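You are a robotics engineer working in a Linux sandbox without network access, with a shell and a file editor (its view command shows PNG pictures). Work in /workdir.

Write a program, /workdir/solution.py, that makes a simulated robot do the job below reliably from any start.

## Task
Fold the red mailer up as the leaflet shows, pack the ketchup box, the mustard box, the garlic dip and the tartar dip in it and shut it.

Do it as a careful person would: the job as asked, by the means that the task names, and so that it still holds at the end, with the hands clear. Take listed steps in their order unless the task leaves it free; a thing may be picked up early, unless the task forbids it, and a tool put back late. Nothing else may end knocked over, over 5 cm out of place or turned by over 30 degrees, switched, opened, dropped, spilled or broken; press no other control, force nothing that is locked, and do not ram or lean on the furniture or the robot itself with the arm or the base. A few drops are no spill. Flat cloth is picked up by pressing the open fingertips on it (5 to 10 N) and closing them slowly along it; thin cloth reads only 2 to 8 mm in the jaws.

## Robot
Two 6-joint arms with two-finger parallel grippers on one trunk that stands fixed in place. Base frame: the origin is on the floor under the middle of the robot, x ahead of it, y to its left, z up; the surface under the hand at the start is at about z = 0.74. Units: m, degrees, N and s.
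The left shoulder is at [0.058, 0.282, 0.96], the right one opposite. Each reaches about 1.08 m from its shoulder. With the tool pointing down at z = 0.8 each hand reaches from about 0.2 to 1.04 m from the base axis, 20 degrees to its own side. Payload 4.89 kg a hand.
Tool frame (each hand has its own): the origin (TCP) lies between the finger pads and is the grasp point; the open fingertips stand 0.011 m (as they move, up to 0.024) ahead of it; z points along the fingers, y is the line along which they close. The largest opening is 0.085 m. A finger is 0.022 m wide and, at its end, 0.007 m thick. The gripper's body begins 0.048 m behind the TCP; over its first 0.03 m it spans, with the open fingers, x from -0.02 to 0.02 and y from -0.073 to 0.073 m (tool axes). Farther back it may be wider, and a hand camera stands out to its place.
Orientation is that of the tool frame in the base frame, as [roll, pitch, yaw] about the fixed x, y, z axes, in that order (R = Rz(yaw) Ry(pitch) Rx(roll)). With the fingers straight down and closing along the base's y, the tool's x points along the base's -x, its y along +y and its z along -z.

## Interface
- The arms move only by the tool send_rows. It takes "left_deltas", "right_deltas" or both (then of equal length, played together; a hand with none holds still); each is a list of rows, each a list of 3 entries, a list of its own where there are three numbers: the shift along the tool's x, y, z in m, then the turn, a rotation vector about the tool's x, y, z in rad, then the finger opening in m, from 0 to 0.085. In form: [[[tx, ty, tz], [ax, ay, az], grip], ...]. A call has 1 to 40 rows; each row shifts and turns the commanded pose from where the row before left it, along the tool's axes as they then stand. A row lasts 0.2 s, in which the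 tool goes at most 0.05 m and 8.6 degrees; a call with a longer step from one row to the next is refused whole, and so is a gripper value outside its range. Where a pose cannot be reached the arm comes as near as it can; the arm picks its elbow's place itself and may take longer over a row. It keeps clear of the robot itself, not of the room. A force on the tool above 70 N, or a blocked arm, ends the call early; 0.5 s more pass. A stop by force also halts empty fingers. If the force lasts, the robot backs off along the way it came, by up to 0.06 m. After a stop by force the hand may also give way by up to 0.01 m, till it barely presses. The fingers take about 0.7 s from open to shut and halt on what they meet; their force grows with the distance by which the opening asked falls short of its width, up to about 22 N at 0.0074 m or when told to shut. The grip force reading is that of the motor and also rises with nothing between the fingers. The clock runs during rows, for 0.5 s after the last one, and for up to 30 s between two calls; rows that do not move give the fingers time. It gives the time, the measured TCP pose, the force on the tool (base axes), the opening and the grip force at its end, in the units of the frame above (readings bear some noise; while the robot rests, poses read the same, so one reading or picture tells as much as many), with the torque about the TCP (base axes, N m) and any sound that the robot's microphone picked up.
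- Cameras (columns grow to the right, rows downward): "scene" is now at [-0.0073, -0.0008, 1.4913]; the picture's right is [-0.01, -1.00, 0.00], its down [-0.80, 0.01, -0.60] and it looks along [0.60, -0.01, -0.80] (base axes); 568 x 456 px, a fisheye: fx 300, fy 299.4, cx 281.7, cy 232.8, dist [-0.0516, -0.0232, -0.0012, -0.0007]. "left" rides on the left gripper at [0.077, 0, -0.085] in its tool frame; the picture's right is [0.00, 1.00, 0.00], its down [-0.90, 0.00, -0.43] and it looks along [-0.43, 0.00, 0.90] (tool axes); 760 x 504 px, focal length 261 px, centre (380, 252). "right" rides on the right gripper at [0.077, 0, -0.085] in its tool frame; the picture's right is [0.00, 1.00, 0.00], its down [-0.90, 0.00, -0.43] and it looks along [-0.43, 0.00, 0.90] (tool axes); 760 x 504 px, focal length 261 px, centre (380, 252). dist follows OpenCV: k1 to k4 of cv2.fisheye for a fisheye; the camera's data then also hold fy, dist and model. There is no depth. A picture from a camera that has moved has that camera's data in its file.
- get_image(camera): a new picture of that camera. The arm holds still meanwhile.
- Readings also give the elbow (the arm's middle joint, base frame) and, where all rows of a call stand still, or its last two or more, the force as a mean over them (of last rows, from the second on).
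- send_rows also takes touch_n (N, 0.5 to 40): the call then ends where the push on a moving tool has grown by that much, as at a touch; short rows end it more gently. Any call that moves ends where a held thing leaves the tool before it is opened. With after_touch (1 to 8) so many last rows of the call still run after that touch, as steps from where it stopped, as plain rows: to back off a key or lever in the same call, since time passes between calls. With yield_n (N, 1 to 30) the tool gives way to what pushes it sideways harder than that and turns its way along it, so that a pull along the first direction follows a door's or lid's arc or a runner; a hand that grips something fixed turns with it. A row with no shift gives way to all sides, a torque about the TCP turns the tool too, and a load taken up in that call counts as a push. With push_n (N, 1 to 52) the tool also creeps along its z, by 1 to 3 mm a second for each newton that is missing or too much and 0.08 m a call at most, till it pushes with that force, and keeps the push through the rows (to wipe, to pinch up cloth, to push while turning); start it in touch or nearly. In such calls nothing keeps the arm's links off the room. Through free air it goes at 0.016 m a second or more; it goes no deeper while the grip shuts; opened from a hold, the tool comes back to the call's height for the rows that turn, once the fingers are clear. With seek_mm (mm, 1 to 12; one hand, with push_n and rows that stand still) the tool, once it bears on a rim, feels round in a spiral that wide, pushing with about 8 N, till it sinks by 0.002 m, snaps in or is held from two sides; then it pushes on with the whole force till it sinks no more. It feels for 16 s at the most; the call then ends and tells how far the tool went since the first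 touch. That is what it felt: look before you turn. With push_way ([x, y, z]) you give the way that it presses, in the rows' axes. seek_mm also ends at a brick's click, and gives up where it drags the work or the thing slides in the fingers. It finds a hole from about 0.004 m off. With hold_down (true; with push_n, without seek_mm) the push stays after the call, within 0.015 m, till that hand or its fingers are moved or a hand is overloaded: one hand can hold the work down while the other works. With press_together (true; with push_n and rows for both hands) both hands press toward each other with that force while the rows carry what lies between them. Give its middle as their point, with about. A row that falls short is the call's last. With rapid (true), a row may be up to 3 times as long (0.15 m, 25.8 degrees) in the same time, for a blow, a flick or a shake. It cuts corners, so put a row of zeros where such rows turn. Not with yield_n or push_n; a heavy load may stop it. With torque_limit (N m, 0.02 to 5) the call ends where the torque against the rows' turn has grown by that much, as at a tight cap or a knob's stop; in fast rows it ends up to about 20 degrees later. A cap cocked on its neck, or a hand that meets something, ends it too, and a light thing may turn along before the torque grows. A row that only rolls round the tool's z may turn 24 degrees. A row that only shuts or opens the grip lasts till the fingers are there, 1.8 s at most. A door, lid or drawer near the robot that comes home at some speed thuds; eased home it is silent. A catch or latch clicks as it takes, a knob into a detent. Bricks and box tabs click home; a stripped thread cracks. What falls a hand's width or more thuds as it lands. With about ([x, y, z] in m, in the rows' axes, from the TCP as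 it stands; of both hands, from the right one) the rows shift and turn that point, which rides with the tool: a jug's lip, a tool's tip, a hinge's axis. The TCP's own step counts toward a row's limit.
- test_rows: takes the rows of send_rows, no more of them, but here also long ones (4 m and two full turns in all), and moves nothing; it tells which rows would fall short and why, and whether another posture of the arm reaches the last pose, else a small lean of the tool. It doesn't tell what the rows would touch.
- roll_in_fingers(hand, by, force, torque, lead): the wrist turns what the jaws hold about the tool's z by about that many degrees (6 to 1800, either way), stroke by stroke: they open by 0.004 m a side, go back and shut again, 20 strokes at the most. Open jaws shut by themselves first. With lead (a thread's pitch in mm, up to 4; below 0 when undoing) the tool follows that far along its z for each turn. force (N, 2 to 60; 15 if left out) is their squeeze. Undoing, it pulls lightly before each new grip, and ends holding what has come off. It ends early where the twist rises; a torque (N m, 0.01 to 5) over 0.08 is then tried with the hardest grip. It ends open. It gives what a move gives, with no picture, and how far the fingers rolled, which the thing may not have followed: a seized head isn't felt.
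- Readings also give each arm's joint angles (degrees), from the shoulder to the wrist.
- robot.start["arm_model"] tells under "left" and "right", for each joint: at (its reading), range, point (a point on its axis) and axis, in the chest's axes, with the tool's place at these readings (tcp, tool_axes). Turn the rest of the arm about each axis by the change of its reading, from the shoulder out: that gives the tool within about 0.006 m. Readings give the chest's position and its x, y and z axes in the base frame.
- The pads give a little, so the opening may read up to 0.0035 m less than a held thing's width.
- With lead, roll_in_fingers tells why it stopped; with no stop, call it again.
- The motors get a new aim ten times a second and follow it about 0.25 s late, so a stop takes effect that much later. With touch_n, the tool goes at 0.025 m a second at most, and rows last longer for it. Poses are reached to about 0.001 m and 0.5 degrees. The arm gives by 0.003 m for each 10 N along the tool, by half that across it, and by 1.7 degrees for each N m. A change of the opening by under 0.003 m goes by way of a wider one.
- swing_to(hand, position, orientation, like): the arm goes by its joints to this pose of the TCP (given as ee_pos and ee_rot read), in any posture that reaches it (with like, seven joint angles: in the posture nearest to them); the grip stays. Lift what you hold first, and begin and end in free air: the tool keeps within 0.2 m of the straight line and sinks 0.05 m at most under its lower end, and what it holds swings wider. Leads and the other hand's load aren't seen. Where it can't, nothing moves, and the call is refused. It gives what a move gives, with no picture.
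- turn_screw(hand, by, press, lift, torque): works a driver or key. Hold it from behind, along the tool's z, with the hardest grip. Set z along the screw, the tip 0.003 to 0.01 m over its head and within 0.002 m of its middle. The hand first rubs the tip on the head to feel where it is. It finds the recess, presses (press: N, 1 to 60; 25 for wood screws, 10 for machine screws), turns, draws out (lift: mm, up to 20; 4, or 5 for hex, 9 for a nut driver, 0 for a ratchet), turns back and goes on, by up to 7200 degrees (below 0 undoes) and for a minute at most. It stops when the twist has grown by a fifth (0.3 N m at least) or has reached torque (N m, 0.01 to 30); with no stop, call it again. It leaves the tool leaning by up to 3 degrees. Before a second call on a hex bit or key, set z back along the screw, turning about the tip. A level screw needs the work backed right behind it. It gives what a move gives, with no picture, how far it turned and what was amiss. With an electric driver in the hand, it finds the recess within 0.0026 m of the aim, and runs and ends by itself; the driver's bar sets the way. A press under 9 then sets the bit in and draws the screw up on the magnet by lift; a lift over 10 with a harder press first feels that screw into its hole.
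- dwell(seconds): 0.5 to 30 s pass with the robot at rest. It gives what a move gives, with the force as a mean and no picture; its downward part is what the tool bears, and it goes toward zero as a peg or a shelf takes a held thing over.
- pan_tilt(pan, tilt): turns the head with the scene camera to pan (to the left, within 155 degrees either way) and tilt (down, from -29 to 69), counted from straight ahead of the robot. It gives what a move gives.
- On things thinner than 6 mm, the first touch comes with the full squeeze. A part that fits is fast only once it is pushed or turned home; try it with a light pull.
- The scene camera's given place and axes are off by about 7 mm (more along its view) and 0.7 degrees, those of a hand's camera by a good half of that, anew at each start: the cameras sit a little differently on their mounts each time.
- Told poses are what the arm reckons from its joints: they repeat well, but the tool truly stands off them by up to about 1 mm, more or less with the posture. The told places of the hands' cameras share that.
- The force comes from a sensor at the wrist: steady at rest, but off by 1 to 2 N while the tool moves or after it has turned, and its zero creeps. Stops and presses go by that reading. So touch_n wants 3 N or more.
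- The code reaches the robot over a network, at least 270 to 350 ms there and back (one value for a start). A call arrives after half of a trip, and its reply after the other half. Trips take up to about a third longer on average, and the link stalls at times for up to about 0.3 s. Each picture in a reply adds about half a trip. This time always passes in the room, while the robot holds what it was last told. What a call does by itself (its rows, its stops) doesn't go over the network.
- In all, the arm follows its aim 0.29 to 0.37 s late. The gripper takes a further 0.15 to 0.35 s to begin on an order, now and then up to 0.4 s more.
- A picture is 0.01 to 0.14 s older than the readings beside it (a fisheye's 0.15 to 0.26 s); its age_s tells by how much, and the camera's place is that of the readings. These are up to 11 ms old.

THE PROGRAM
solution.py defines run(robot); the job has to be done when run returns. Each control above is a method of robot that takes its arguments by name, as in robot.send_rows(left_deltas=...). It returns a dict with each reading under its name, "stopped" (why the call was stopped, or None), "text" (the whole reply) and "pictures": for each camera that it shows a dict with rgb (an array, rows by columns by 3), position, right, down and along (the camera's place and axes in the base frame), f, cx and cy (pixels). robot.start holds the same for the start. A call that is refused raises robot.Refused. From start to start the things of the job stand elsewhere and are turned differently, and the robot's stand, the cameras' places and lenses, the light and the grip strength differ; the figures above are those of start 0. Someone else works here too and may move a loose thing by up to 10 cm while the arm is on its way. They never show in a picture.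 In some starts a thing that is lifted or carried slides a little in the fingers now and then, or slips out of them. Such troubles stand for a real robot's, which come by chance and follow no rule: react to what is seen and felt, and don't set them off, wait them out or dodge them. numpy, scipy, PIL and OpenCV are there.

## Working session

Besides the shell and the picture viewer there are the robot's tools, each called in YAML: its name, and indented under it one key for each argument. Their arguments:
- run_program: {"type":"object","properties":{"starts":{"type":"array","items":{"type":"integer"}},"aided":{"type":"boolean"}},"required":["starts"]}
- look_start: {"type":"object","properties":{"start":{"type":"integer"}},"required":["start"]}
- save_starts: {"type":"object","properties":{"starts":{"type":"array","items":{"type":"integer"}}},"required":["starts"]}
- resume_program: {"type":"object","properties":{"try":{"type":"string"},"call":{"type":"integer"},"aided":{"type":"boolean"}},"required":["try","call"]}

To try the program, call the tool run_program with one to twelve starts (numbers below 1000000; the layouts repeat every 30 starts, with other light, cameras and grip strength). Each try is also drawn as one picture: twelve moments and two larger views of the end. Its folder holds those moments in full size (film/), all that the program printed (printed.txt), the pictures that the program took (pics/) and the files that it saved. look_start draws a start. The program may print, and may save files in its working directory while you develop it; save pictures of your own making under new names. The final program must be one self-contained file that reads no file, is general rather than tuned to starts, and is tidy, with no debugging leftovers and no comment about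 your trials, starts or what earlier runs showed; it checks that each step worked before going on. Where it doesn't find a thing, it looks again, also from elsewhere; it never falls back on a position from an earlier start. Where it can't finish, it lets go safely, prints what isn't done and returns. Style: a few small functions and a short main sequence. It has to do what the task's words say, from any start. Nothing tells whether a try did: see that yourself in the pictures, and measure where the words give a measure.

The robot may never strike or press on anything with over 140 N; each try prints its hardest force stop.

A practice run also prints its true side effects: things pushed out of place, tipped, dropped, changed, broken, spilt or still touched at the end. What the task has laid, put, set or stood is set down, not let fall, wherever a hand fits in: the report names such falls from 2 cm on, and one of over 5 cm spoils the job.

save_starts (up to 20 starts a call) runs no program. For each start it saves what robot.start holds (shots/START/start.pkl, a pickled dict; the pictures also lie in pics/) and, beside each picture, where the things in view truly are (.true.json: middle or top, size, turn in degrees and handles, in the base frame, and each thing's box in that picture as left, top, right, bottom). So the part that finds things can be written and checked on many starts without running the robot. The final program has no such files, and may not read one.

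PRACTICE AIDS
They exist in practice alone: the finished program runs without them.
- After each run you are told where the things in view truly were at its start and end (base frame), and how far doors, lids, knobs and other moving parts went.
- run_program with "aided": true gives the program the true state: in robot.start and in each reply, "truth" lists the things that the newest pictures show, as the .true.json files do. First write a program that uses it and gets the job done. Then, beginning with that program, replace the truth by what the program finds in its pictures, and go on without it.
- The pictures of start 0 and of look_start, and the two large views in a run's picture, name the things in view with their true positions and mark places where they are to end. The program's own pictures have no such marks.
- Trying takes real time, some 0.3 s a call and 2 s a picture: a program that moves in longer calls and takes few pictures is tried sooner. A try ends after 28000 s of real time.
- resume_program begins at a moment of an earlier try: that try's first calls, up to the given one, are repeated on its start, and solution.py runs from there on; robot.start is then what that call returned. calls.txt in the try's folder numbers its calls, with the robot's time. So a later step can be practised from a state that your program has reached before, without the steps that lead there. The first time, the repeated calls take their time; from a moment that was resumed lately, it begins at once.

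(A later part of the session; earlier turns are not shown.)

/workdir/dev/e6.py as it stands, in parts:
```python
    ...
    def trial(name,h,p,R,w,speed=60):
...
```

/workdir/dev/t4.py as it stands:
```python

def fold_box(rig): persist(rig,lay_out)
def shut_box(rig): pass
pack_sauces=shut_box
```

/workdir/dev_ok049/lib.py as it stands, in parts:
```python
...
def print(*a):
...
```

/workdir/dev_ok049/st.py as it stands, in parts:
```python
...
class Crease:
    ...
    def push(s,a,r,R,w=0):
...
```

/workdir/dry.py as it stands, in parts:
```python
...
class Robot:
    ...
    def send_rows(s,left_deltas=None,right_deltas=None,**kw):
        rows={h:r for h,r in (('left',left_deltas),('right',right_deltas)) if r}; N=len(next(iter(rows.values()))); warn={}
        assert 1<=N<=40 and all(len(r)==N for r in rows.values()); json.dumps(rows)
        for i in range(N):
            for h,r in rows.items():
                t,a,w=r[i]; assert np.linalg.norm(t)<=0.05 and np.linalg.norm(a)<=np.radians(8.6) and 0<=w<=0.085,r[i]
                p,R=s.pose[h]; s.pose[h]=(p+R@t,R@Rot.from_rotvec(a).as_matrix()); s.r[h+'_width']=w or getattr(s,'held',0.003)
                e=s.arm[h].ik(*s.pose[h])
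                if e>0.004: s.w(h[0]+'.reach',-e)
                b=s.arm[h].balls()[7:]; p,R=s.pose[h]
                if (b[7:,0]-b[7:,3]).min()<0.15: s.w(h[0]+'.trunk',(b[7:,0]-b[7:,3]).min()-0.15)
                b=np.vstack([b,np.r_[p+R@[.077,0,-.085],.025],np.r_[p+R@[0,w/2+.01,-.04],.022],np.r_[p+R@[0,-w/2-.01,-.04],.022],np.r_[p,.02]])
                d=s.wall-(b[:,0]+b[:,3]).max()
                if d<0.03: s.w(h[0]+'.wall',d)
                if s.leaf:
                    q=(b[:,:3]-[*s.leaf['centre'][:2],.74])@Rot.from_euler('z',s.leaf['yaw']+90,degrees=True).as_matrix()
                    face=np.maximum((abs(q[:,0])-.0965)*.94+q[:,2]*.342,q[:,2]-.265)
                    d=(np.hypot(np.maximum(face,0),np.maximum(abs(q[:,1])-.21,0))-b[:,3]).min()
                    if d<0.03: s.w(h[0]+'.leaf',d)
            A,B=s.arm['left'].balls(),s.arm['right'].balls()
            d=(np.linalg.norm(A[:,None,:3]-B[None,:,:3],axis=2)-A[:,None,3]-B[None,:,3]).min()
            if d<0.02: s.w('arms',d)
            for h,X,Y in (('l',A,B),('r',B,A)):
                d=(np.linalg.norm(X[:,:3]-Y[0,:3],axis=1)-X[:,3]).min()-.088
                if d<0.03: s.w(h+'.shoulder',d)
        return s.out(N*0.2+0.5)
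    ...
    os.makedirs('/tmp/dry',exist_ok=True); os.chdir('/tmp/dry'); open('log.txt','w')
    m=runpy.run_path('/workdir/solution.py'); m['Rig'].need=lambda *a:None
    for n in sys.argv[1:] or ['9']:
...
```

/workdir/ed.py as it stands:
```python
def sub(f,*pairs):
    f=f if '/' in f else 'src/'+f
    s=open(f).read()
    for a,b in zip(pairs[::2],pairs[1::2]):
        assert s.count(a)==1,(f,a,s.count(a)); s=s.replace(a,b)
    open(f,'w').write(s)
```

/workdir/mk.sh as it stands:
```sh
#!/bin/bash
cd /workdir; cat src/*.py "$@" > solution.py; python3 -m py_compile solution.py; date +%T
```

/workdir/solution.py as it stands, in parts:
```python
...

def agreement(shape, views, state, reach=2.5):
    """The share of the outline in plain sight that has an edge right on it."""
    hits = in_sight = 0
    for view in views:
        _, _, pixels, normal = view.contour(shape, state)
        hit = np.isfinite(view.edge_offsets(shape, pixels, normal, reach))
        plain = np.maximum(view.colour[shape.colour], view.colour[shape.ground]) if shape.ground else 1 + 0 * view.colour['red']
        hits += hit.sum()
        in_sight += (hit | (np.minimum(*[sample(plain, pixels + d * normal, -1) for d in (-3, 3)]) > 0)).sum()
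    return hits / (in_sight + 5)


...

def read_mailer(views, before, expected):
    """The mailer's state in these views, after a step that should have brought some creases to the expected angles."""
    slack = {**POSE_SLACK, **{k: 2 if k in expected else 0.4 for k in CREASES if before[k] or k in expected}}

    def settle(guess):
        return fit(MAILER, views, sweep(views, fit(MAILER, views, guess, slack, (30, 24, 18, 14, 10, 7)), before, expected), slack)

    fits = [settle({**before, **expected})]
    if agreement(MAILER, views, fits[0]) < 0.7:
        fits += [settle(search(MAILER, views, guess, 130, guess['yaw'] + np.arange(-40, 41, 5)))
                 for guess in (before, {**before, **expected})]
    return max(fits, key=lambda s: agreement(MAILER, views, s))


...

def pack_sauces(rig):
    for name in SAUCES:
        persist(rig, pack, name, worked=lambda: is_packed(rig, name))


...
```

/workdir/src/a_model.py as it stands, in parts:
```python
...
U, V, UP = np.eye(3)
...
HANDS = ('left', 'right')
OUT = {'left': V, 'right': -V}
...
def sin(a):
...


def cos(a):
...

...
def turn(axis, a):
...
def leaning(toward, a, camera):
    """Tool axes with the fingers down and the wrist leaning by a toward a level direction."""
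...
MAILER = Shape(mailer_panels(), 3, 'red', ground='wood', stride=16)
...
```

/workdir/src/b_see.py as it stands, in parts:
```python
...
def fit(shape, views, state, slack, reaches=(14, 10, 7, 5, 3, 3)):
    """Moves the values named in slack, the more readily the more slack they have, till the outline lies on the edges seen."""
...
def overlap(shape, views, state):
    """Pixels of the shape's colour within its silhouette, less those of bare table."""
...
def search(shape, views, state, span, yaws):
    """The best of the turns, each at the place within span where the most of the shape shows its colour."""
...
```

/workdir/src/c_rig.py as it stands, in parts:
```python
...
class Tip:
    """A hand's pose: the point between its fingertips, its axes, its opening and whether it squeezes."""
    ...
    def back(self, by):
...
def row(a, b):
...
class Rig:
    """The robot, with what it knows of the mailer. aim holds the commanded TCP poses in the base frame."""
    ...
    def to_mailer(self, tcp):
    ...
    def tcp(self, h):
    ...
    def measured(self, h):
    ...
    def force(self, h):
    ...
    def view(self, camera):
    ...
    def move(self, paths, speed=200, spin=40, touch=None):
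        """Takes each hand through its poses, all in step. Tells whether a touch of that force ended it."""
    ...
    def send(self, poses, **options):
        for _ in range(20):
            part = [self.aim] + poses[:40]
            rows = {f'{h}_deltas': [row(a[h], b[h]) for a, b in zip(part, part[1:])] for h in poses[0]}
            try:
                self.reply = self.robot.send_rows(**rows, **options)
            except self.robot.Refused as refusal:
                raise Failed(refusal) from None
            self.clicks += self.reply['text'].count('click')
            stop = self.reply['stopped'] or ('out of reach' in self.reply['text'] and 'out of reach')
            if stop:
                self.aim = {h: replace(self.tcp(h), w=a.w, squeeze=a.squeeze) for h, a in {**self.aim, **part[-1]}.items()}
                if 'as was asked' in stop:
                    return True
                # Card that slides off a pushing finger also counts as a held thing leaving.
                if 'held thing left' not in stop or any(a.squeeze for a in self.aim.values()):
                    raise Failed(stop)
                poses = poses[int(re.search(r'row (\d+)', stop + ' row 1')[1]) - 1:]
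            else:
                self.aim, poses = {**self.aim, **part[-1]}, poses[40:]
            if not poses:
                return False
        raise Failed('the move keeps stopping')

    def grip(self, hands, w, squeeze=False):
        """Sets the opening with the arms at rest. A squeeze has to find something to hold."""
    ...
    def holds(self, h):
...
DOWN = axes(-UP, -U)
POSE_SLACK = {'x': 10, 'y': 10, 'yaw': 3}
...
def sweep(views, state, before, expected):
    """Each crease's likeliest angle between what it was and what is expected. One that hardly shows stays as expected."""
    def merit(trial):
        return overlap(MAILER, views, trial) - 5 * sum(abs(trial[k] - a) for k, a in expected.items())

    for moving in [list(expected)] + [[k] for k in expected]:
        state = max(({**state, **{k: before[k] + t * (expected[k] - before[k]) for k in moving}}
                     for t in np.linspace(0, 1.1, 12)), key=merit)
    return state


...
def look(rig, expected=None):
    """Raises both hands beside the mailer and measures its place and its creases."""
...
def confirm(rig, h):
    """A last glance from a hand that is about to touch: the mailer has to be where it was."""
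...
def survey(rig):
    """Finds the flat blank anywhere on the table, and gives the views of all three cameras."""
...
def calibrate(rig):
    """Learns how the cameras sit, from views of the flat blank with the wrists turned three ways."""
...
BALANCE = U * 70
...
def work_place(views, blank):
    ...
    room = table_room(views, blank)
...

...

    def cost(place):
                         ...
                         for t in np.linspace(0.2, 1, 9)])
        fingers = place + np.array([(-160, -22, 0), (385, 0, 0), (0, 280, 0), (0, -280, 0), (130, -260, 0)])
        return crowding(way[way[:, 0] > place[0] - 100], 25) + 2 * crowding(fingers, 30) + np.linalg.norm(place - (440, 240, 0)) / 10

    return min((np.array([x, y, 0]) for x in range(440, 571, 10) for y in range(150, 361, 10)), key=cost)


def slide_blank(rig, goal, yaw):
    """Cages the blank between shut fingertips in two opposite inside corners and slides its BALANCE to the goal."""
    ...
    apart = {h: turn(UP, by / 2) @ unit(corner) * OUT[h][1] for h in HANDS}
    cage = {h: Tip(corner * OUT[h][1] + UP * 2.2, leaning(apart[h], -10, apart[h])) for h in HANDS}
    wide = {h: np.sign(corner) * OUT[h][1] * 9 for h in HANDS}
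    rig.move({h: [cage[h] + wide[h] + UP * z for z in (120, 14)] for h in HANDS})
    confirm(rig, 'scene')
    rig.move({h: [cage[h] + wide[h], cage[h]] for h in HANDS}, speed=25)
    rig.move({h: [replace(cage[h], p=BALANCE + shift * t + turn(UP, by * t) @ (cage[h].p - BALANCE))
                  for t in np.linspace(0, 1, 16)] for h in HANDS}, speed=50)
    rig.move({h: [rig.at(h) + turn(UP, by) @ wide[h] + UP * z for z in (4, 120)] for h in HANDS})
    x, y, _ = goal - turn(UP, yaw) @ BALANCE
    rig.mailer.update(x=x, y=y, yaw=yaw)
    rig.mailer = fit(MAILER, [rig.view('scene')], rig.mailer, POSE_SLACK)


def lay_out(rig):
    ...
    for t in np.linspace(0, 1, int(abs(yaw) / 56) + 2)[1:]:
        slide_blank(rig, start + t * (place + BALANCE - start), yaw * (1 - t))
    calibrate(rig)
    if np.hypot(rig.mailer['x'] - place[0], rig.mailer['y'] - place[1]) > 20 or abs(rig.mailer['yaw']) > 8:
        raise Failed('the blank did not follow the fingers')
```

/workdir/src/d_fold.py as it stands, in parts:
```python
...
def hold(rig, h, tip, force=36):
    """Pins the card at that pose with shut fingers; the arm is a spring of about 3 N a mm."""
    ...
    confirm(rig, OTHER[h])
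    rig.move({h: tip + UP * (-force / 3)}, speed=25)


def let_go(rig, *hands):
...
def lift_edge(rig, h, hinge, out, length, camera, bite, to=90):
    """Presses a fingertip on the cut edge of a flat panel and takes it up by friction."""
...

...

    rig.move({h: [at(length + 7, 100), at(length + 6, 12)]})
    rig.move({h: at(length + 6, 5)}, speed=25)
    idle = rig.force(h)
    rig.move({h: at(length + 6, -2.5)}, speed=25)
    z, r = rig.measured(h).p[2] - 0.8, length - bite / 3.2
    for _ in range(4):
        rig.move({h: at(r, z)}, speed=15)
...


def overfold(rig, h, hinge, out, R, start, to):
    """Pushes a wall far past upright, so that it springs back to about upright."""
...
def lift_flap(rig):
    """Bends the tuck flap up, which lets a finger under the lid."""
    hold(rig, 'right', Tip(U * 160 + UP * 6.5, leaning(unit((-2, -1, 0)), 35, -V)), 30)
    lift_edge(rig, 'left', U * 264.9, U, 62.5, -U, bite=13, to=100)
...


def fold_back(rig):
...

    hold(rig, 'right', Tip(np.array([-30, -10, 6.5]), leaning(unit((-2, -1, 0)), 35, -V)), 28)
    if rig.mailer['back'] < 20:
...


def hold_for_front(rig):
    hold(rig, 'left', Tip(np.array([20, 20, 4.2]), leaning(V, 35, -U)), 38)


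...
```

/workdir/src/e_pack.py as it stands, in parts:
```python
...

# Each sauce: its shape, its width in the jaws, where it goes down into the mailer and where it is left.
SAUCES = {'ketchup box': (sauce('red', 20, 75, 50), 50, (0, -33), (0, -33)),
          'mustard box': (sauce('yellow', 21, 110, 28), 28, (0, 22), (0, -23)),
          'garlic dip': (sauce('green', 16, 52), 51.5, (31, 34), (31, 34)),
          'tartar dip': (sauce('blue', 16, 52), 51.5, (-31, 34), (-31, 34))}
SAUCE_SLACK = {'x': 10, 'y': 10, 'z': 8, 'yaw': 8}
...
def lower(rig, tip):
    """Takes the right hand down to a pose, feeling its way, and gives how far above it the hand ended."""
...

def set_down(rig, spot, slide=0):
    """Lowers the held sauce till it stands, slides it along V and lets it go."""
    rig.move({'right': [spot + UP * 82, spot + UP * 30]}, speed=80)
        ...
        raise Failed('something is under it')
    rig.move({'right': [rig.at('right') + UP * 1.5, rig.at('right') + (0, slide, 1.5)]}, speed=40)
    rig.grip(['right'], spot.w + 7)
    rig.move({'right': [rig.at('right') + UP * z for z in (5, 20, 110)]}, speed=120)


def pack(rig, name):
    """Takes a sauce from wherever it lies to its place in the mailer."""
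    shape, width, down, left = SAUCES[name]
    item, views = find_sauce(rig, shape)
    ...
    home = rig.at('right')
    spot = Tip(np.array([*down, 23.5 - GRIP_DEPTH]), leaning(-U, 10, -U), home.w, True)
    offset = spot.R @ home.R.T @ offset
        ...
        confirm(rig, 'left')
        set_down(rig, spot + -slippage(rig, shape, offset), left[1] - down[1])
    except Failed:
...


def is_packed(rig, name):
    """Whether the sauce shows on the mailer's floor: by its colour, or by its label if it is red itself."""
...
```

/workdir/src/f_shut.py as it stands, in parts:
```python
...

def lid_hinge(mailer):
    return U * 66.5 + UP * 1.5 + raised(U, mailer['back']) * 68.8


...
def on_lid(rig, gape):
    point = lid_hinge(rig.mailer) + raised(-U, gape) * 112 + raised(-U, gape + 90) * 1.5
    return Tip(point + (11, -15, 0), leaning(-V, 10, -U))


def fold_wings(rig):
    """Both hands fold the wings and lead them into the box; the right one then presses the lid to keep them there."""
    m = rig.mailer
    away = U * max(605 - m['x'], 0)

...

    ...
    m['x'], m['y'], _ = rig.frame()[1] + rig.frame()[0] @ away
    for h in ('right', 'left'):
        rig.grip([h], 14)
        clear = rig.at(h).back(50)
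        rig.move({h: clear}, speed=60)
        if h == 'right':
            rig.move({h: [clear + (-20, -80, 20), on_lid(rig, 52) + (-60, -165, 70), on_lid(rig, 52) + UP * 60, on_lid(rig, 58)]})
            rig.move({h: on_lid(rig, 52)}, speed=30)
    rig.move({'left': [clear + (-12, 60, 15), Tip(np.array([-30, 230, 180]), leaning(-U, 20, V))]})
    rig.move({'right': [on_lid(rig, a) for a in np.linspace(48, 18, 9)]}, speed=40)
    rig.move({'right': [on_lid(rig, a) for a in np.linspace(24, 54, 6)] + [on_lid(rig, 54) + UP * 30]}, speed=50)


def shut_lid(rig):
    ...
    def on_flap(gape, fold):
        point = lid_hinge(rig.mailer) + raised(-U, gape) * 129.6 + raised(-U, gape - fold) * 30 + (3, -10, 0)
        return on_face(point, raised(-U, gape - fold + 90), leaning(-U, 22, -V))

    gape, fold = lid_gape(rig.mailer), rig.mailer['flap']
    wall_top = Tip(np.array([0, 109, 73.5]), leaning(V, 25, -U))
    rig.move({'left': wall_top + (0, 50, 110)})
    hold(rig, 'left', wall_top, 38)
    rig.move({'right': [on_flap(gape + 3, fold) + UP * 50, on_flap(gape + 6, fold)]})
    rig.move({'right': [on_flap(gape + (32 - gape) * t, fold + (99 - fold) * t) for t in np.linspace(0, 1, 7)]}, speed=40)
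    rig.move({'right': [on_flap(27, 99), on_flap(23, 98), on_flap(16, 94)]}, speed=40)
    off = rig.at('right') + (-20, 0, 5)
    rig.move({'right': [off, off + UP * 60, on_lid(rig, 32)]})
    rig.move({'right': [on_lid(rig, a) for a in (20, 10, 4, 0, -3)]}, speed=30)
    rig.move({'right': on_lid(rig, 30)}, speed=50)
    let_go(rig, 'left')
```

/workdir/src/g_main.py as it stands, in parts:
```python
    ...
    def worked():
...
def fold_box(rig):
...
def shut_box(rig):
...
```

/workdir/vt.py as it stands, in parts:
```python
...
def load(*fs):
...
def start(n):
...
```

```bash
cd /workdir && cat > dry4.py <<'EOF'
"""dry run of fold+shut chain at given places, no vision: dry4.py x,y ..."""
import sys,os,json,glob,numpy as np,dry
D=f'/tmp/dry4{sys.argv[1]}'; os.makedirs(D,exist_ok=True); os.chdir(D)
src=''.join(open(f).read() for f in sorted(glob.glob('/workdir/src/*.py')))
def w(s,k,v):
    f=sys._getframe(); names=[]
    while f: names.append(f.f_code.co_name); f=f.f_back
    nm=names[names.index('persist')-1]
    d=s.warn.setdefault(nm,{}); d[k]=min(d.get(k,999),round(v*1000))
dry.Robot.w=w
for a in sys.argv[1:]:
    x,y=map(float,a.split(',')); G={}; exec(compile(src,'solution.py','exec'),G)
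    r=dry.Robot('9'); r.wall=2; r.leaf=None; r.warn={}
    G['read_mailer']=lambda v,s,e:{**s,**e}; G['confirm']=lambda *a:None; G['agreement']=lambda *a:1; G['View']=lambda *a:None
    def lay_out(rig):
        rig.mailer.update(x=x,y=y,yaw=0); G['look'](rig)
    G['lay_out']=lay_out; G['pack_sauces']=lambda rig:None
    G['run'](r); print(a,' '.join(f'{k}{v}' for k,v in r.warn.items()).replace("'",'').replace(': ',''))
EOF
(python3 dry4.py 431,328 440,240 440,290 500,330 > /tmp/a.txt &  python3 dry4.py 540,360 440,170 560,150 480,290 > /tmp/b.txt; wait); cat /tmp/a.txt /tmp/b.txt | grep -v 'The mailer'; grep -h '@@ #' runs/05[3-8]_*/log.txt | awk '{print $4}' | head -0; for d in runs/05[5-8]_*; do echo $d $(grep -A40 '@@ cal' $d/log.txt | grep -m1 '@@ #' | awk '{print $4}'); done
```

```text
431,328 fold_back{r.shoulder-9, arms19} worked{r.shoulder-10, arms18, l.trunk-4} lift_front{r.shoulder-41, arms-13} fold_front{r.shoulder-33, arms-5} roll_side{l.trunk-11} fold_wings{l.trunk-35}
440,240 lift_front{r.shoulder17} fold_wings{l.trunk-4}
440,290 fold_back{r.shoulder23} lift_front{r.shoulder-16, arms12} worked{r.shoulder20} fold_front{r.shoulder1} fold_wings{l.trunk-24}
500,330 fold_wings{r.reach-89, l.trunk-36}
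540,360 fold_wings{r.reach-329, l.trunk-41} worked{r.reach-37}
440,170 
560,150 
480,290 lift_front{r.shoulder27} fold_wings{l.trunk-24}
runs/055_start13
runs/055_start23
runs/055_start26
runs/055_start28
runs/055_start5 [442.3,329.7,-1.2]
runs/055_start8 [443.0,238.8,1.7]
runs/056_start10 [454.3,320.2,2.1]
runs/056_start13
runs/056_start16
runs/056_start2
runs/056_start23 [437.9,241.9,1.9]
runs/056_start26 [430.0,250.3,2.0]
runs/056_start28
runs/056_start8
runs/057_start2
runs/058_start13
runs/058_start16 [540.1,259.0,1.1]
runs/058_start2 [431.3,240.1,1.2]
runs/058_start28
runs/058_start5 [433.8,332.0,-1.4]
runs/058_start8 [443.5,237.6,1.7]
```

```bash
cd /workdir && python3 - <<'EOF'
import pickle,numpy as np
s=pickle.load(open('shots/9/start.pkl','rb'))
for h in ('left','right'):
    m=s['arm_model'][h]; print(h,m['range']); print(np.round(np.array(m['point'])*1000).tolist())
EOF
sed -i "s/if e>0.004: s.w(h\[0\]+'.reach',-e)/if e>0.004:\n                    s.w(h[0]+'.reach',-e)\n                    if os.environ.get('Q') and not getattr(s,'told',0): s.told=1; print(h,'q',s.arm[h].q.round(),'p',(p*1000).round(),'z',R[:,2].round(2),'x',R[:,0].round(2))/" dry.py; Q=1 python3 dry4.py 500,330 540,360 540,260
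```

```text
left [[-170.0, 170.0], [-95.0, 112.0], [0.0, 0.0], [2.0, 164.0], [-66.0, 273.0], [-170.0, 170.0], [-175.0, 175.0]]
[[60.0, 420.0, 0.0], [19.0, 288.0, 0.0], [19.0, 288.0, 0.0], [139.0, 388.0, 416.0], [488.0, 279.0, 275.0], [450.0, 158.0, 275.0], [546.0, 128.0, 175.0]]
right [[-170.0, 170.0], [-95.0, 112.0], [0.0, 0.0], [2.0, 164.0], [-66.0, 273.0], [-170.0, 170.0], [-175.0, 175.0]]
[[60.0, -420.0, 0.0], [80.0, -284.0, 0.0], [80.0, -284.0, 0.0], [53.0, -412.0, 425.0], [434.0, -468.0, 353.0], [452.0, -342.0, 353.0], [551.0, -356.0, 253.0]]
right q [42. 69.  0.  6. 82. 83. 43.] p [610. 278. 984.] z [ 0.    0.17 -0.98] x [-1. -0.  0.]
The mailer is folded, packed and shut.
500,330 fold_wings{r.reach-89, l.trunk-36}
right q [44. 65.  0. 16. 85. 83. 44.] p [610. 308. 984.] z [ 0.    0.17 -0.98] x [-1. -0.  0.]
The mailer is folded, packed and shut.
540,360 fold_wings{r.reach-329, l.trunk-41} worked{r.reach-37}
The mailer is folded, packed and shut.
540,260 fold_wings{l.trunk-12}
```

```bash
cd /workdir && cat vt.py | head -40; cat > lay.py <<'EOF'
import json,glob,numpy as np
for n in range(30):
    T={t['name']:t for f in glob.glob(f'shots/{n}/pics/*.true.json') for t in json.load(open(f))['things']}
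    o=f'{n:2d}'
    for k,(a,b) in (('mailer leaflet',(96.5,210)),):
        t=T[k]; y=np.radians(t['yaw']+90); R=np.array([[np.cos(y),-np.sin(y)],[np.sin(y),np.cos(y)]])
        C=np.array(t['centre'][:2])*1000+np.array([(s*a,r*b) for s in(-1,1) for r in(-1,1)])@R.T
        o+=' leaf '+str(C[np.argsort(-C[:,1])[:2]].round().astype(int).tolist())
    t=[v for k,v in T.items() if 'tray' in k][0]; y=np.radians(t['yaw']); R=np.array([[np.cos(y),-np.sin(y)],[np.sin(y),np.cos(y)]]); sz=np.array(t['size'][:2])*500
    C=np.array(t['centre'][:2])*1000+np.array([(s*sz[0],r*sz[1]) for s in(-1,1) for r in(-1,1)])@R.T
    o+=' tray '+str(C[np.argsort(-C[:,1])[:2]].round().astype(int).tolist())
    m=T['red mailer']; o+=f" M {round(m['centre'][0]*1e3)},{round(m['centre'][1]*1e3)},{round(m['yaw']+90)}"
    print(o.replace(', ',','))
EOF
python3 lay.py
```

```text
import pickle,json,glob,numpy as np,cv2,sys
def load(*fs):
    g={}
    exec(compile('\n'.join(open(f).read() for f in fs),'src','exec'),globals())
def start(n):
    s=pickle.load(open(f'shots/{n}/start.pkl','rb'))
    T={}
    for f in glob.glob(f'shots/{n}/pics/*.true.json'):
        for t in json.load(open(f))['things']: T[t['name']]=t
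    m=T['red mailer']
    return s,T,dict(x=m['centre'][0]*1e3,y=m['centre'][1]*1e3,z=743.,yaw=m['yaw']+90,**{k:0. for k in CREASES})
def draw(view,shape,st,im=None):
    im=np.ascontiguousarray(view.camera['rgb'][...,::-1]) if im is None else im
    i,f,p,n=view.contour(shape,st); o=view.edge_offsets(shape,p,n,2.5)
    for q,d in zip(p,o): cv2.circle(im,tuple(np.int32(q*4)),4,(0,255,0) if np.isfinite(d) else (255,0,0),-1,cv2.LINE_AA,2)
    return im
def pic(path,mounts):
    c=json.load(open(path+'.json')); c['rgb']=cv2.imread(path+'.png')[...,::-1].copy()
    return View(path.split('_')[-1],c,mounts)
def states(run):
    return [eval(l) for l in open(run+'/states.txt')]Traceback (most recent call last):
  File "/workdir/lay.py", line 6, in <module>
    t=T[k]; y=np.radians(t['yaw']+90); R=np.array([[np.cos(y),-np.sin(y)],[np.sin(y),np.cos(y)]])
      ~^^^
KeyError: 'mailer leaflet'
```

```bash
cd /workdir && sed -i "s/^        t=T\[k\]; y=/        if k not in T: continue\n        t=T[k]; y=/" lay.py && python3 lay.py
```

```text
 0 tray [[528,-100],[686,-184]] M 433,233,24
 1 leaf [[864,113],[671,107]] tray [[597,14],[346,-54]] M 410,349,-18
 2 leaf [[803,-65],[611,-75]] tray [[494,-103],[273,-241]] M 381,187,0
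 3 tray [[491,-140],[721,-262]] M 518,65,50Traceback (most recent call last):
  File "/workdir/lay.py", line 10, in <module>
    t=[v for k,v in T.items() if 'tray' in k][0]; y=np.radians(t['yaw']); R=np.array([[np.cos(y),-np.sin(y)],[np.sin(y),np.cos(y)]]); sz=np.array(t['size'][:2])*500
      ~~~~~~~~~~~~~~~~~~~~~~~~~~~~~~~~~~~~~~~^^^
IndexError: list index out of range
```

```bash
cd /workdir && cat > lay.py <<'EOF'
import json,glob,numpy as np
def corners(t,a,b,dy=0):
    y=np.radians(t['yaw']+dy); R=np.array([[np.cos(y),-np.sin(y)],[np.sin(y),np.cos(y)]])
    C=np.array(t['centre'][:2])*1000+np.array([(s*a,r*b) for s in(-1,1) for r in(-1,1)])@R.T
    return str(C[np.argsort(-C[:,1])[:2]].round().astype(int).tolist())
for n in range(30):
    T={t['name']:t for f in glob.glob(f'shots/{n}/pics/*.true.json') for t in json.load(open(f))['things']}
    o=f'{n:2d}'
    for k,t in sorted(T.items()):
        if 'leaflet' in k: o+=' leaf '+corners(t,96.5,210,90)
        if 'tray' in k: o+=' tray '+corners(t,*np.array(t['size'][:2])*500)
    m=T['red mailer']; o+=f" M {round(m['centre'][0]*1e3)},{round(m['centre'][1]*1e3)},{round(m['yaw']+90)}"
    print(o.replace(', ',','))
EOF
python3 lay.py; ./mk.sh dev/dbg.py dev/t4.py; cat dry3.py
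```

```text
 0 tray [[528,-100],[686,-184]] M 433,233,24
 1 leaf [[864,113],[671,107]] tray [[597,14],[346,-54]] M 410,349,-18
 2 leaf [[803,-65],[611,-75]] tray [[494,-103],[273,-241]] M 381,187,0
 3 tray [[491,-140],[721,-262]] M 518,65,50
 4 leaf [[671,-29],[864,-33]] M 420,186,-24
 5 leaf [[602,107],[794,90]] tray [[372,29],[227,-77]] M 429,349,-23
 6 leaf [[765,59],[957,49]] tray [[476,-109],[726,-180]] M 456,168,10
 7 leaf [[628,45],[821,41]] tray [[467,-37],[290,-69]] M 450,233,22
 8 leaf [[665,13],[858,9]] tray [[623,-99],[364,-126]] M 441,232,53
 9 M 483,184,5
10 leaf [[911,189],[718,185]] tray [[526,41],[699,-9]] M 472,340,36
11 leaf [[725,29],[915,-2]] tray [[445,-133],[625,-146]] M 495,245,3
12 leaf [[808,-1],[616,-21]] tray [[341,-268],[601,-272]] M 445,242,5
13 leaf [[684,14],[871,-33]] tray [[303,-164],[559,-209]] M 501,198,143
14 tray [[663,-49],[496,-116]] M 514,229,-22
15 tray [[566,-114],[680,-254]] M 524,152,-32
16 leaf [[869,22],[681,-21]] M 495,179,27
17 leaf [[689,-38],[882,-51]] tray [[436,-66],[274,-145]] M 440,235,-14
18 tray [[671,-122],[496,-163]] M 482,154,-6
19 leaf [[903,48],[711,38]] tray [[430,-16],[682,-79]] M 467,237,-16
20 leaf [[777,-84],[589,-127]] M 417,220,22
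21 leaf [[658,77],[851,71]] M 490,264,16
22 leaf [[835,102],[645,71]] M 452,263,21
23 leaf [[827,40],[635,30]] M 424,255,14
24 tray [[539,-67],[395,-175]] M 526,245,16
25 leaf [[664,-40],[858,-40]] tray [[584,-207],[340,-296]] M 375,145,15
26 leaf [[818,68],[626,48]] tray [[563,-52],[308,-101]] M 360,229,-5
27 leaf [[784,83],[599,27]] M 410,321,11
28 tray [[508,-48],[681,-98]] M 570,299,117
29 leaf [[791,71],[983,54]] tray [[673,-65],[413,-79]] M 638,273,33
01:51:16
"""dry run of the steps without vision: dry2.py start:x:y ..."""
import sys,os,json,glob,numpy as np,dry
os.makedirs('/tmp/dryb',exist_ok=True); os.chdir('/tmp/dryb')
WALL={0:932,1:924,2:892,3:976,4:888,5:900,6:964,7:888,8:900,9:1012,10:940,11:1020,12:924,13:880,14:1064,15:1052,16:1052,17:964,18:996,19:952,20:948,21:928,22:928,23:892,24:1020,25:900,26:892,27:932,28:990,29:1044}
for n in sys.argv[1:]:
    G={}; open('log.txt','w'); exec(compile(open('/workdir/solution.py').read(),'solution.py','exec'),G)
    T={t['name']:t for f in glob.glob(f'/workdir/shots/{n}/pics/*.true.json') for t in json.load(open(f))['things']}
    r=dry.Robot(n); r.wall=WALL[int(n)]/1e3; r.leaf=T.get('mailer leaflet'); r.r.pop('truth'); r.start.pop('truth'); r.warn={}
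    G['read_mailer']=lambda v,s,e:{**s,**e}; G['confirm']=lambda *a:None
    sv=G['survey']; V=G['View']; cache={}
    def survey(rig):
        v=sv(rig); G['agreement']=lambda *a:1; G['fit']=lambda sh,v,st,*a:st; G['View']=lambda *a:v[0]; return v
    G['survey']=survey
    if 'DRY' in G: G['DRY'](T,r)
    G['run'](r); L=open('log.txt').read().split('\n')
    print(n,[l.split()[3] for l in L if l.startswith('@@ #')][:2],'calls',r.n,'t',round(r.r['time_s']),[l for l in L if '**' in l][:2])
    for k,v in r.warn.items(): print('    ',k,v)
```

```bash
cd /workdir && cp -r src src_058
python3 - <<'EOF'
from ed import sub
sub('c_rig.py',
"""                if 'held thing left' not in stop or any(a.squeeze for a in self.aim.values()):""",
"""                if 'held thing left' not in stop or any(a.squeeze and not self.holds(h) for h, a in self.aim.items()):""",
'''    """Each crease's likeliest angle between what it was and what is expected. One that hardly shows stays as expected."""
    def merit(trial):
        return overlap(MAILER, views, trial) - 5 * sum(abs(trial[k] - a) for k, a in expected.items())

    for moving in [list(expected)] + [[k] for k in expected]:
        state = max(({**state, **{k: before[k] + t * (expected[k] - before[k]) for k in moving}}
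                     for t in np.linspace(0, 1.1, 12)), key=merit)
    return state
''','''    """The likeliest angles of the creases that were to move. One that hardly shows stays as expected."""
    def merit(trial):
        return overlap(MAILER, views, trial) - 5 * sum(abs(trial[k] - a) for k, a in expected.items())

    shares = np.linspace(0, 1.1, 12)
    state = max(({**state, **{k: before[k] + t * (a - before[k]) for k, a in expected.items()}} for t in shares), key=merit)
    for k, a in expected.items():
        state = max([state] + [{**state, k: angle} for angle in (before[k], *shares * a)], key=merit)
    return state
''',
'''def slide_blank(rig, goal, yaw):''',
'''def skim(rig, tips, inward):
    """Sets fingertips beside the card, just clear of the table, whose height they first feel on the card a step inward."""
    rig.move({h: tip + inward[h] + UP * 8 for h, tip in tips.items()}, speed=40)
    sag = {h: rig.at(h).p[2] - rig.measured(h).p[2] for h in tips}
    rig.move({h: tip + inward[h] for h, tip in tips.items()}, speed=25)
    rise = {h: rig.measured(h).p[2] - tip.p[2] + sag[h] - 1.8 for h, tip in tips.items()}
    rig.move({h: [tip + inward[h] + UP * 7, tip + UP * 7, tip + UP * rise[h]] for h, tip in tips.items()}, speed=30)
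    return rise


def slide_blank(rig, goal, yaw):''',
'''UP * 2.2, leaning(apart[h], -10, apart[h])) for h in HANDS}''','''UP * 1.9, leaning(apart[h], -10, apart[h])) for h in HANDS}''',
'''    rig.move({h: [cage[h] + wide[h] + UP * z for z in (120, 14)] for h in HANDS})
    confirm(rig, 'scene')
    rig.move({h: [cage[h] + wide[h], cage[h]] for h in HANDS}, speed=25)
    rig.move({h: [replace(cage[h], p=BALANCE + shift * t + turn(UP, by * t) @ (cage[h].p - BALANCE))
                  for t in np.linspace(0, 1, 16)] for h in HANDS}, speed=50)
    rig.move({h: [rig.at(h) + turn(UP, by) @ wide[h] + UP * z for z in (4, 120)] for h in HANDS})
    x, y, _ = goal - turn(UP, yaw) @ BALANCE
    rig.mailer.update(x=x, y=y, yaw=yaw)
    rig.mailer = fit(MAILER, [rig.view('scene')], rig.mailer, POSE_SLACK)
''','''    rig.move({h: [cage[h] + wide[h] * -3 + UP * z for z in (120, 14)] for h in HANDS})
    confirm(rig, 'scene')
    rise = skim(rig, {h: cage[h] + wide[h] for h in HANDS}, {h: wide[h] * -4 for h in HANDS})
    rig.move({h: [replace(cage[h], p=BALANCE + shift * t + turn(UP, by * t) @ (cage[h].p - BALANCE)) + UP * rise[h]
                  for t in np.linspace(0, 1, 16)] for h in HANDS}, speed=50)
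    rig.move({h: [rig.at(h) + turn(UP, by) @ wide[h] + UP * z for z in (4, 120)] for h in HANDS})
''',
'''yaw * (1 - t))
    calibrate(rig)''','''yaw * (1 - t))
        survey(rig)
    calibrate(rig)''',
'''    return min((np.array([x, y, 0]) for x in range(440, 571, 10) for y in range(150, 361, 10)), key=cost)''',
'''    # Far to the left, the right arm has little room between the left shoulder and the end of its reach.
    return min((np.array([x, y, 0]) for x in range(450, 571, 10) for y in range(150, 331, 10)
                if 450 + (y - 280) * 0.6 <= x <= 490 + (330 - y) * 1.5), key=cost)''',
'''place - (440, 240, 0)''','''place - (460, 220, 0)''',
'''(-160, -22, 0)''','''(-160, -80, 0)''')
sub('d_fold.py',
'''    rig.move({h: tip + UP * (-force / 3)}, speed=25)
''','''    wanted = rig.force(h)[2] + force
    rig.move({h: tip + UP * (-force / 3)}, speed=25)
    rig.move({h: rig.at(h) + UP * np.clip((rig.force(h)[2] - wanted) / 3, -5, 5)}, speed=25)
''',
'''    rig.move({h: [at(length + 7, 100), at(length + 6, 12)]})
    rig.move({h: at(length + 6, 5)}, speed=25)
    idle = rig.force(h)
    rig.move({h: at(length + 6, -2.5)}, speed=25)
    z, r = rig.measured(h).p[2] - 0.8, length - bite / 3.2
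''','''    rig.move({h: [at(length + 7, 100), at(length - 15, 14)]})
    z = skim(rig, {h: at(length + 6, 0)}, {h: out * -26})[h]
    idle, r = rig.force(h), length - bite / 3.2
''',
'''-V)), 30)''','''-V)), 26)''',
'''-V)), 28)''','''-V)), 24)''',
'''def hold_for_front(rig):
    hold(rig, 'left', Tip(np.array([20, 20, 4.2]), leaning(V, 35, -U)), 38)''',
'''def hold_for_front(rig, v):
    hold(rig, 'left', Tip(np.array([20, v, 4.2]), leaning(V, 35, -U)), 40)''',
'''    hold_for_front(rig)
    lift_edge(rig, 'right', U * -66.5 - V * 22,''','''    hold_for_front(rig, -42)
    lift_edge(rig, 'right', U * -66.5 - V * 80,''',
'''    hold_for_front(rig)
    rig.move({'right': [Tip(np.array([-150, -60, z]), DOWN) for z in (110, 35)]})
    overfold(rig, 'right', U * -66.5 - V * 60,''','''    hold_for_front(rig, -5)
    rig.move({'right': [Tip(np.array([-150, -85, z]), DOWN) for z in (110, 35)]})
    overfold(rig, 'right', U * -66.5 - V * 85,''')
sub('e_pack.py',
'''where it goes down into the mailer and where it is left.''','''and its place in the mailer.''',
'''50, (0, -33), (0, -33))''','''50, (2, -33))''','''28, (0, 22), (0, -23))''','''28, (4, 22))''',
'''(31, 34), (31, 34))''','''(34, 34))''','''(-31, 34), (-31, 34))''','''(-25, 34))''',
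'''def set_down(rig, spot, slide=0):
    """Lowers the held sauce till it stands, slides it along V and lets it go."""''','''def set_down(rig, spot):
    """Lowers the held sauce till it stands and lets it go."""''',
'''    rig.move({'right': [rig.at('right') + UP * 1.5, rig.at('right') + (0, slide, 1.5)]}, speed=40)
''','''    rig.move({'right': rig.at('right') + UP * 1.5}, speed=40)
''',
'''shape, width, down, left = SAUCES''','''shape, width, place = SAUCES''','''[*down, 23.5''','''[*place, 23.5''',
''', left[1] - down[1])''',''')''',
'''def is_packed(rig, name):''','''def make_room(rig):
    """Pushes the two boxes together and aside, but not into the way of the lid's wing."""
    def at(v, z):
        return Tip(np.array([3, v, z]), leaning(-U, 10, -U))

    rig.move({'right': [at(56, 130), at(56, 35)]})
    lower(rig, at(56, 10))
    rig.move({'right': rig.at('right') + V * -56}, speed=40)
    rig.move({'right': [rig.at('right') + (0, 5, z) for z in (3, 110)]})


def is_packed(rig, name):''')
sub('f_shut.py',
'''Tip(point + (11, -15, 0), leaning(-V, 10, -U))''','''Tip(point + (11, 15, 0), leaning(V, 10, -U))''',
'''max(605 - m['x'], 0)''','''max(SHUTTING_X - m['x'], 0)''',
'''def lid_hinge(mailer):''','''SHUTTING_X = 630


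def lid_hinge(mailer):''',
'''    for h in ('right', 'left'):
        rig.grip([h], 14)
        clear = rig.at(h).back(50)
        rig.move({h: clear}, speed=60)
        if h == 'right':
            rig.move({h: [clear + (-20, -80, 20), on_lid(rig, 52) + (-60, -165, 70), on_lid(rig, 52) + UP * 60, on_lid(rig, 58)]})
            rig.move({h: on_lid(rig, 52)}, speed=30)
    rig.move({'left': [clear + (-12, 60, 15), Tip(np.array([-30, 230, 180]), leaning(-U, 20, V))]})
    rig.move({'right': [on_lid(rig, a) for a in np.linspace(48, 18, 9)]}, speed=40)
    rig.move({'right': [on_lid(rig, a) for a in np.linspace(24, 54, 6)] + [on_lid(rig, 54) + UP * 30]}, speed=50)
''','''    leave_wing(rig, 'left')
    rig.move({'left': [on_lid(rig, 52) + UP * 60, on_lid(rig, 58)]})
    rig.move({'left': on_lid(rig, 52)}, speed=30)
    leave_wing(rig, 'right')
    rig.move({'left': [on_lid(rig, a) for a in np.linspace(48, 18, 9)]}, speed=40)
    rig.move({'left': [on_lid(rig, a) for a in np.linspace(24, 54, 6)] + [on_lid(rig, 54) + UP * 30]}, speed=50)
''',
'''def fold_wings(rig):
    """Both hands fold the wings and lead them into the box; the right one''','''def leave_wing(rig, h):
    rig.grip([h], 14)
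    clear = rig.at(h).back(40)
    rig.move({h: clear}, speed=60)
    rig.move({h: [clear + (OUT[h] * 50 + UP * 10), Tip(U * -30 + OUT[h] * 200 + UP * 200, DOWN)]})


def fold_wings(rig):
    """Both hands fold the wings and lead them into the box; the left one''',
'''(3, -10, 0)''','''(3, 10, 0)''','''leaning(-U, 22, -V))''','''leaning(-U, 22, V))''',
'''    wall_top = Tip(np.array([0, 109, 73.5]), leaning(V, 25, -U))
    rig.move({'left': wall_top + (0, 50, 110)})
    hold(rig, 'left', wall_top, 38)
    rig.move({'right': [on_flap(gape + 3, fold) + UP * 50, on_flap(gape + 6, fold)]})
    rig.move({'right': [on_flap(gape + (32 - gape) * t, fold + (99 - fold) * t) for t in np.linspace(0, 1, 7)]}, speed=40)
    rig.move({'right': [on_flap(27, 99), on_flap(23, 98), on_flap(16, 94)]}, speed=40)
    off = rig.at('right') + (-20, 0, 5)
    rig.move({'right': [off, off + UP * 60, on_lid(rig, 32)]})
    rig.move({'right': [on_lid(rig, a) for a in (20, 10, 4, 0, -3)]}, speed=30)
    rig.move({'right': on_lid(rig, 30)}, speed=50)
    let_go(rig, 'left')
''','''    wall_top = Tip(np.array([0, -109, 73.5]), leaning(-V, 25, -U))
    rig.move({'right': wall_top + (0, -50, 110)})
    hold(rig, 'right', wall_top, 30)
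    if gape > 22 or fold < 70:
        rig.move({'left': [on_flap(gape + 3, fold) + UP * 50, on_flap(gape + 6, fold)]})
        rig.move({'left': [on_flap(gape + (32 - gape) * t, fold + (99 - fold) * t) for t in np.linspace(0, 1, 7)]}, speed=40)
        rig.move({'left': [on_flap(27, 99), on_flap(23, 98), on_flap(16, 94)]}, speed=40)
        rig.move({'left': [rig.at('left') + (-20, 0, z) for z in (5, 65)]})
    rig.move({'left': on_lid(rig, 32)})
    rig.move({'left': [on_lid(rig, a) for a in (20, 10, 4, 0, -3)]}, speed=30)
    rig.move({'left': on_lid(rig, 30)}, speed=50)
    let_go(rig, 'right')
''')
EOF
cat > dev/m1.py <<'EOF'


# ---- dev: maps reach with test_rows
import copy
class Virt:
    def __init__(s,robot): s.Refused=robot.Refused; s.start=robot.start
def virtual(real,base,x,y,yaw,steps,tag=''):
    G=globals(); trail=[]
    rig=Rig(Virt(real)); rig.aim=copy.deepcopy(base); rig.mailer.update(x=x,y=y,yaw=yaw)
    def send(poses,**k):
        for p in poses: rig.aim={**rig.aim,**p}; trail.append(rig.aim)
    rig.send=send; rig.tcp=lambda h:rig.aim[h]; rig.view=lambda c:None; rig.holds=lambda h:True
    G.update(read_mailer=lambda v,s,e:{**s,**e},confirm=lambda *a:None,agreement=lambda *a:1,lay_out=lambda rig:look(rig))
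    out=[]
    def check(name,first):
        if steps and name.split()[0] not in steps: return
        T=[first]+trail; keep=[0,len(T)-1]
        F=np.array([np.concatenate([np.r_[a[h].p,a[h].R[:,2]*250,a[h].R[:,0]*100] for h in HANDS]) for a in T])
        while len(keep)<39:
            best=(0,0)
            for a,b in zip(keep,keep[1:]):
                if b>a+1:
                    d=F[b]-F[a]; X=F[a:b]-F[a]; e=np.linalg.norm(X-np.clip(X@d/(d@d+1e-9),0,1)[:,None]*d,axis=1); best=max(best,(e.max(),a+int(e.argmax())))
            if best[0]<6: break
            keep=sorted(keep+[best[1]])
        P=[base]+[T[k] for k in keep]
        try: t=real.test_rows(**{f'{h}_deltas':[row(a[h],b[h]) for a,b in zip(P,P[1:])] for h in HANDS})['text']
        except real.Refused as e: t='REFUSED '+str(e)
        t=' '.join(l for l in t.split('\n') if not l.startswith(('time_s','left_','right_','chest','head')))
        if 'short' in t or 'REFUSED' in t:
            m=re.search(r'row (\d+)',t); where=''
            if m: where=' '.join(str(rig.to_mailer(P[int(m[1])][h]).p.round().astype(int).tolist()) for h in HANDS)
            out.append(f'   {name} ({len(P)-1}) {where} {t[:170]}')
    def persist(rig,action,*a,worked=None):
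        first=rig.aim; trail.clear(); action(rig,*a)
        if worked: worked()
        check(' '.join([action.__name__,*a]),first)
    G['persist']=persist
    fold_box(rig)
    def reach_pack(rig):
        for _,w,p in SAUCES.values():
            s=Tip(np.array([*p,11.]),leaning(-U,10,-U),w); rig.move({'right':[s+UP*110,s,s+UP*110]})
        make_room(rig); look(rig)
    persist(rig,reach_pack); shut_box(rig)
    print(x,y,yaw,tag,'ok' if not out else ''); [print(o) for o in out]
def run(robot):
    rig=Rig(robot); rig.move({h:Tip(OUT[h]*170+(480,240,200),DOWN,0) for h in HANDS}); base={h:rig.tcp(h) for h in HANDS}
    for x,y in PLACES:
        for yaw in YAWS: virtual(robot,base,x,y,yaw,STEPS)
PLACES=[(440,150),(440,220),(440,280),(455,310),(470,335),(495,335),(540,300),(575,275),(575,150)]; YAWS=(-3,4); STEPS=()
EOF
./mk.sh dev/m1.py
```

```text
01:52:26
```

run_program:
  starts: [9]
  aided: true

```text
start 9: the program ran to its end; ended at 115 s after 289 calls; force stops 0; side effects: none; picture: runs/059_start9/film.png
truly, at the start (base frame, m): red mailer middle [0.483, 0.184, 0.741], turned -85.0 degrees; ketchup box middle [0.513, -0.283, 0.758], turned 139.0 degrees; red mailer inside top [0.487, 0.184, 0.743], turned -85.0 degrees; mustard box middle [0.576, -0.226, 0.758], turned 139.0 degrees; garlic dip middle [0.613, -0.373, 0.758], turned 49.0 degrees; tartar dip middle [0.668, -0.31, 0.758], turned 49.0 degrees; red mailer back wall middle [0.584, 0.192, 0.741], turned to -0.0 degrees (shut 90.0, open 0.0); red mailer right back ear middle [0.594, 0.058, 0.741], turned to 0.0 degrees (shut 90.0, open 0.0); red mailer right outer wall middle [0.495, 0.041, 0.741], turned to 0.0 degrees (shut 90.0, open 0.0); red mailer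 right wall top middle [0.498, 0.003, 0.741], turned to 0.0 degrees (shut 90.0, open 0.0); red mailer lid middle [0.683, 0.201, 0.741], turned to 0.0 degrees (shut 90.0, open 0.0); red mailer right lid wing middle [0.694, 0.078, 0.741], turned to 0.0 degrees (shut 90.0, open 0.0); red mailer right inner wall middle [0.501, -0.034, 0.741], turned to 0.0 degrees (shut 90.0, open 0.0); red mailer front wall middle [0.383, 0.175, 0.741], turned to 0.0 degrees (shut 90.0, open 0.0); red mailer right front ear middle [0.395, 0.041, 0.741], turned to -0.0 degrees (shut 90.0, open 0.0); red mailer left back ear middle [0.571, 0.327, 0.741], turned to 0.0 degrees (shut 90.0, open 0.0)
truly, at the end (base frame, m): red mailer middle [0.483, 0.184, 0.741], turned -85.0 degrees; ketchup box middle [0.513, -0.283, 0.758], turned 139.0 degrees; red mailer inside top [0.487, 0.184, 0.743], turned -85.0 degrees; mustard box middle [0.576, -0.226, 0.758], turned 139.0 degrees; garlic dip middle [0.613, -0.373, 0.758], turned 49.0 degrees; tartar dip middle [0.668, -0.31, 0.758], turned 49.0 degrees; red mailer left inner wall middle [0.464, 0.401, 0.741], turned to 0.0 degrees (shut 90.0, open 0.0); red mailer right outer wall middle [0.495, 0.041, 0.741], turned to 0.0 degrees (shut 90.0, open 0.0); red mailer left wall top middle [0.468, 0.364, 0.741], turned to 0.0 degrees (shut 90.0, open 0.0); red mailer right wall top middle [0.498, 0.003, 0.741], turned to 0.0 degrees (shut 90.0, open 0.0); red mailer left outer wall middle [0.471, 0.326, 0.741], turned to 0.0 degrees (shut 90.0, open 0.0); red mailer right front ear middle [0.395, 0.041, 0.741], turned to -0.0 degrees (shut 90.0, open 0.0); red mailer right inner wall middle [0.501, -0.034, 0.741], turned to 0.0 degrees (shut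 90.0, open 0.0); red mailer right back ear middle [0.594, 0.058, 0.741], turned to 0.0 degrees (shut 90.0, open 0.0); red mailer left back ear middle [0.571, 0.327, 0.741], turned to 0.0 degrees (shut 90.0, open 0.0); red mailer front wall middle [0.383, 0.175, 0.741], turned to 0.0 degrees (shut 90.0, open 0.0)
truly, parts that move: red mailer back wall turns from 90 (shut) to 0 (open) degrees: -0 at the start, -0 to -0 on the way, -0 at the end; red mailer right back ear turns from 90 (shut) to 0 (open) degrees: 0 at the start, 0 to 0 on the way, 0 at the end; red mailer right outer wall turns from 90 (shut) to 0 (open) degrees: 0 at the start, 0 to 0 on the way, 0 at the end; red mailer right wall top turns from 90 (shut) to 0 (open) degrees: 0 at the start, 0 to 0 on the way, 0 at the end; red mailer lid turns from 90 (shut) to 0 (open) degrees: 0 at the start, 0 to 0 on the way, 0 at the end; red mailer right lid wing turns from 90 (shut) to 0 (open) degrees: 0 at the start, 0 to 0 on the way, 0 at the end; red mailer right inner wall turns from 90 (shut) to 0 (open) degrees: 0 at the start, 0 to 0 on the way, 0 at the end; red mailer front wall turns from 90 (shut) to 0 (open) degrees: 0 at the start, 0 to 0 on the way, 0 at the end
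440 150 -3  ok
440 150 4  ok
440 220 -3  ok
440 220 4  ok
440 280 -3  ok
440 280 4  ok
455 310 -3  ok
455 310 4  ok
470 335 -3  ok
470 335 4  ok
495 335 -3  ok
495 335 4  ok
540 300 -3  ok
540 300 4  ok
575 275 -3  ok
575 275 4  
   fold_wings (36) [99, 184, 250] [99, -184, 250] right hand would fall short: row 7 (row 7: joint 3 at its end (1 is at the shoulder); short by 0.012 m and 2.0 degrees; another posture of the arm reaches the last pose)
575 150 -3  ok
575 150 4  ok
```

```bash
cd /workdir && cat src_058/*.py dev/m1.py > solution.py && cat >> solution.py <<'EOF'
PLACES=[(431,328),(440,238)]; YAWS=(-2,2)
def make_room(rig): pass
EOF
```

```text
(no output)
```

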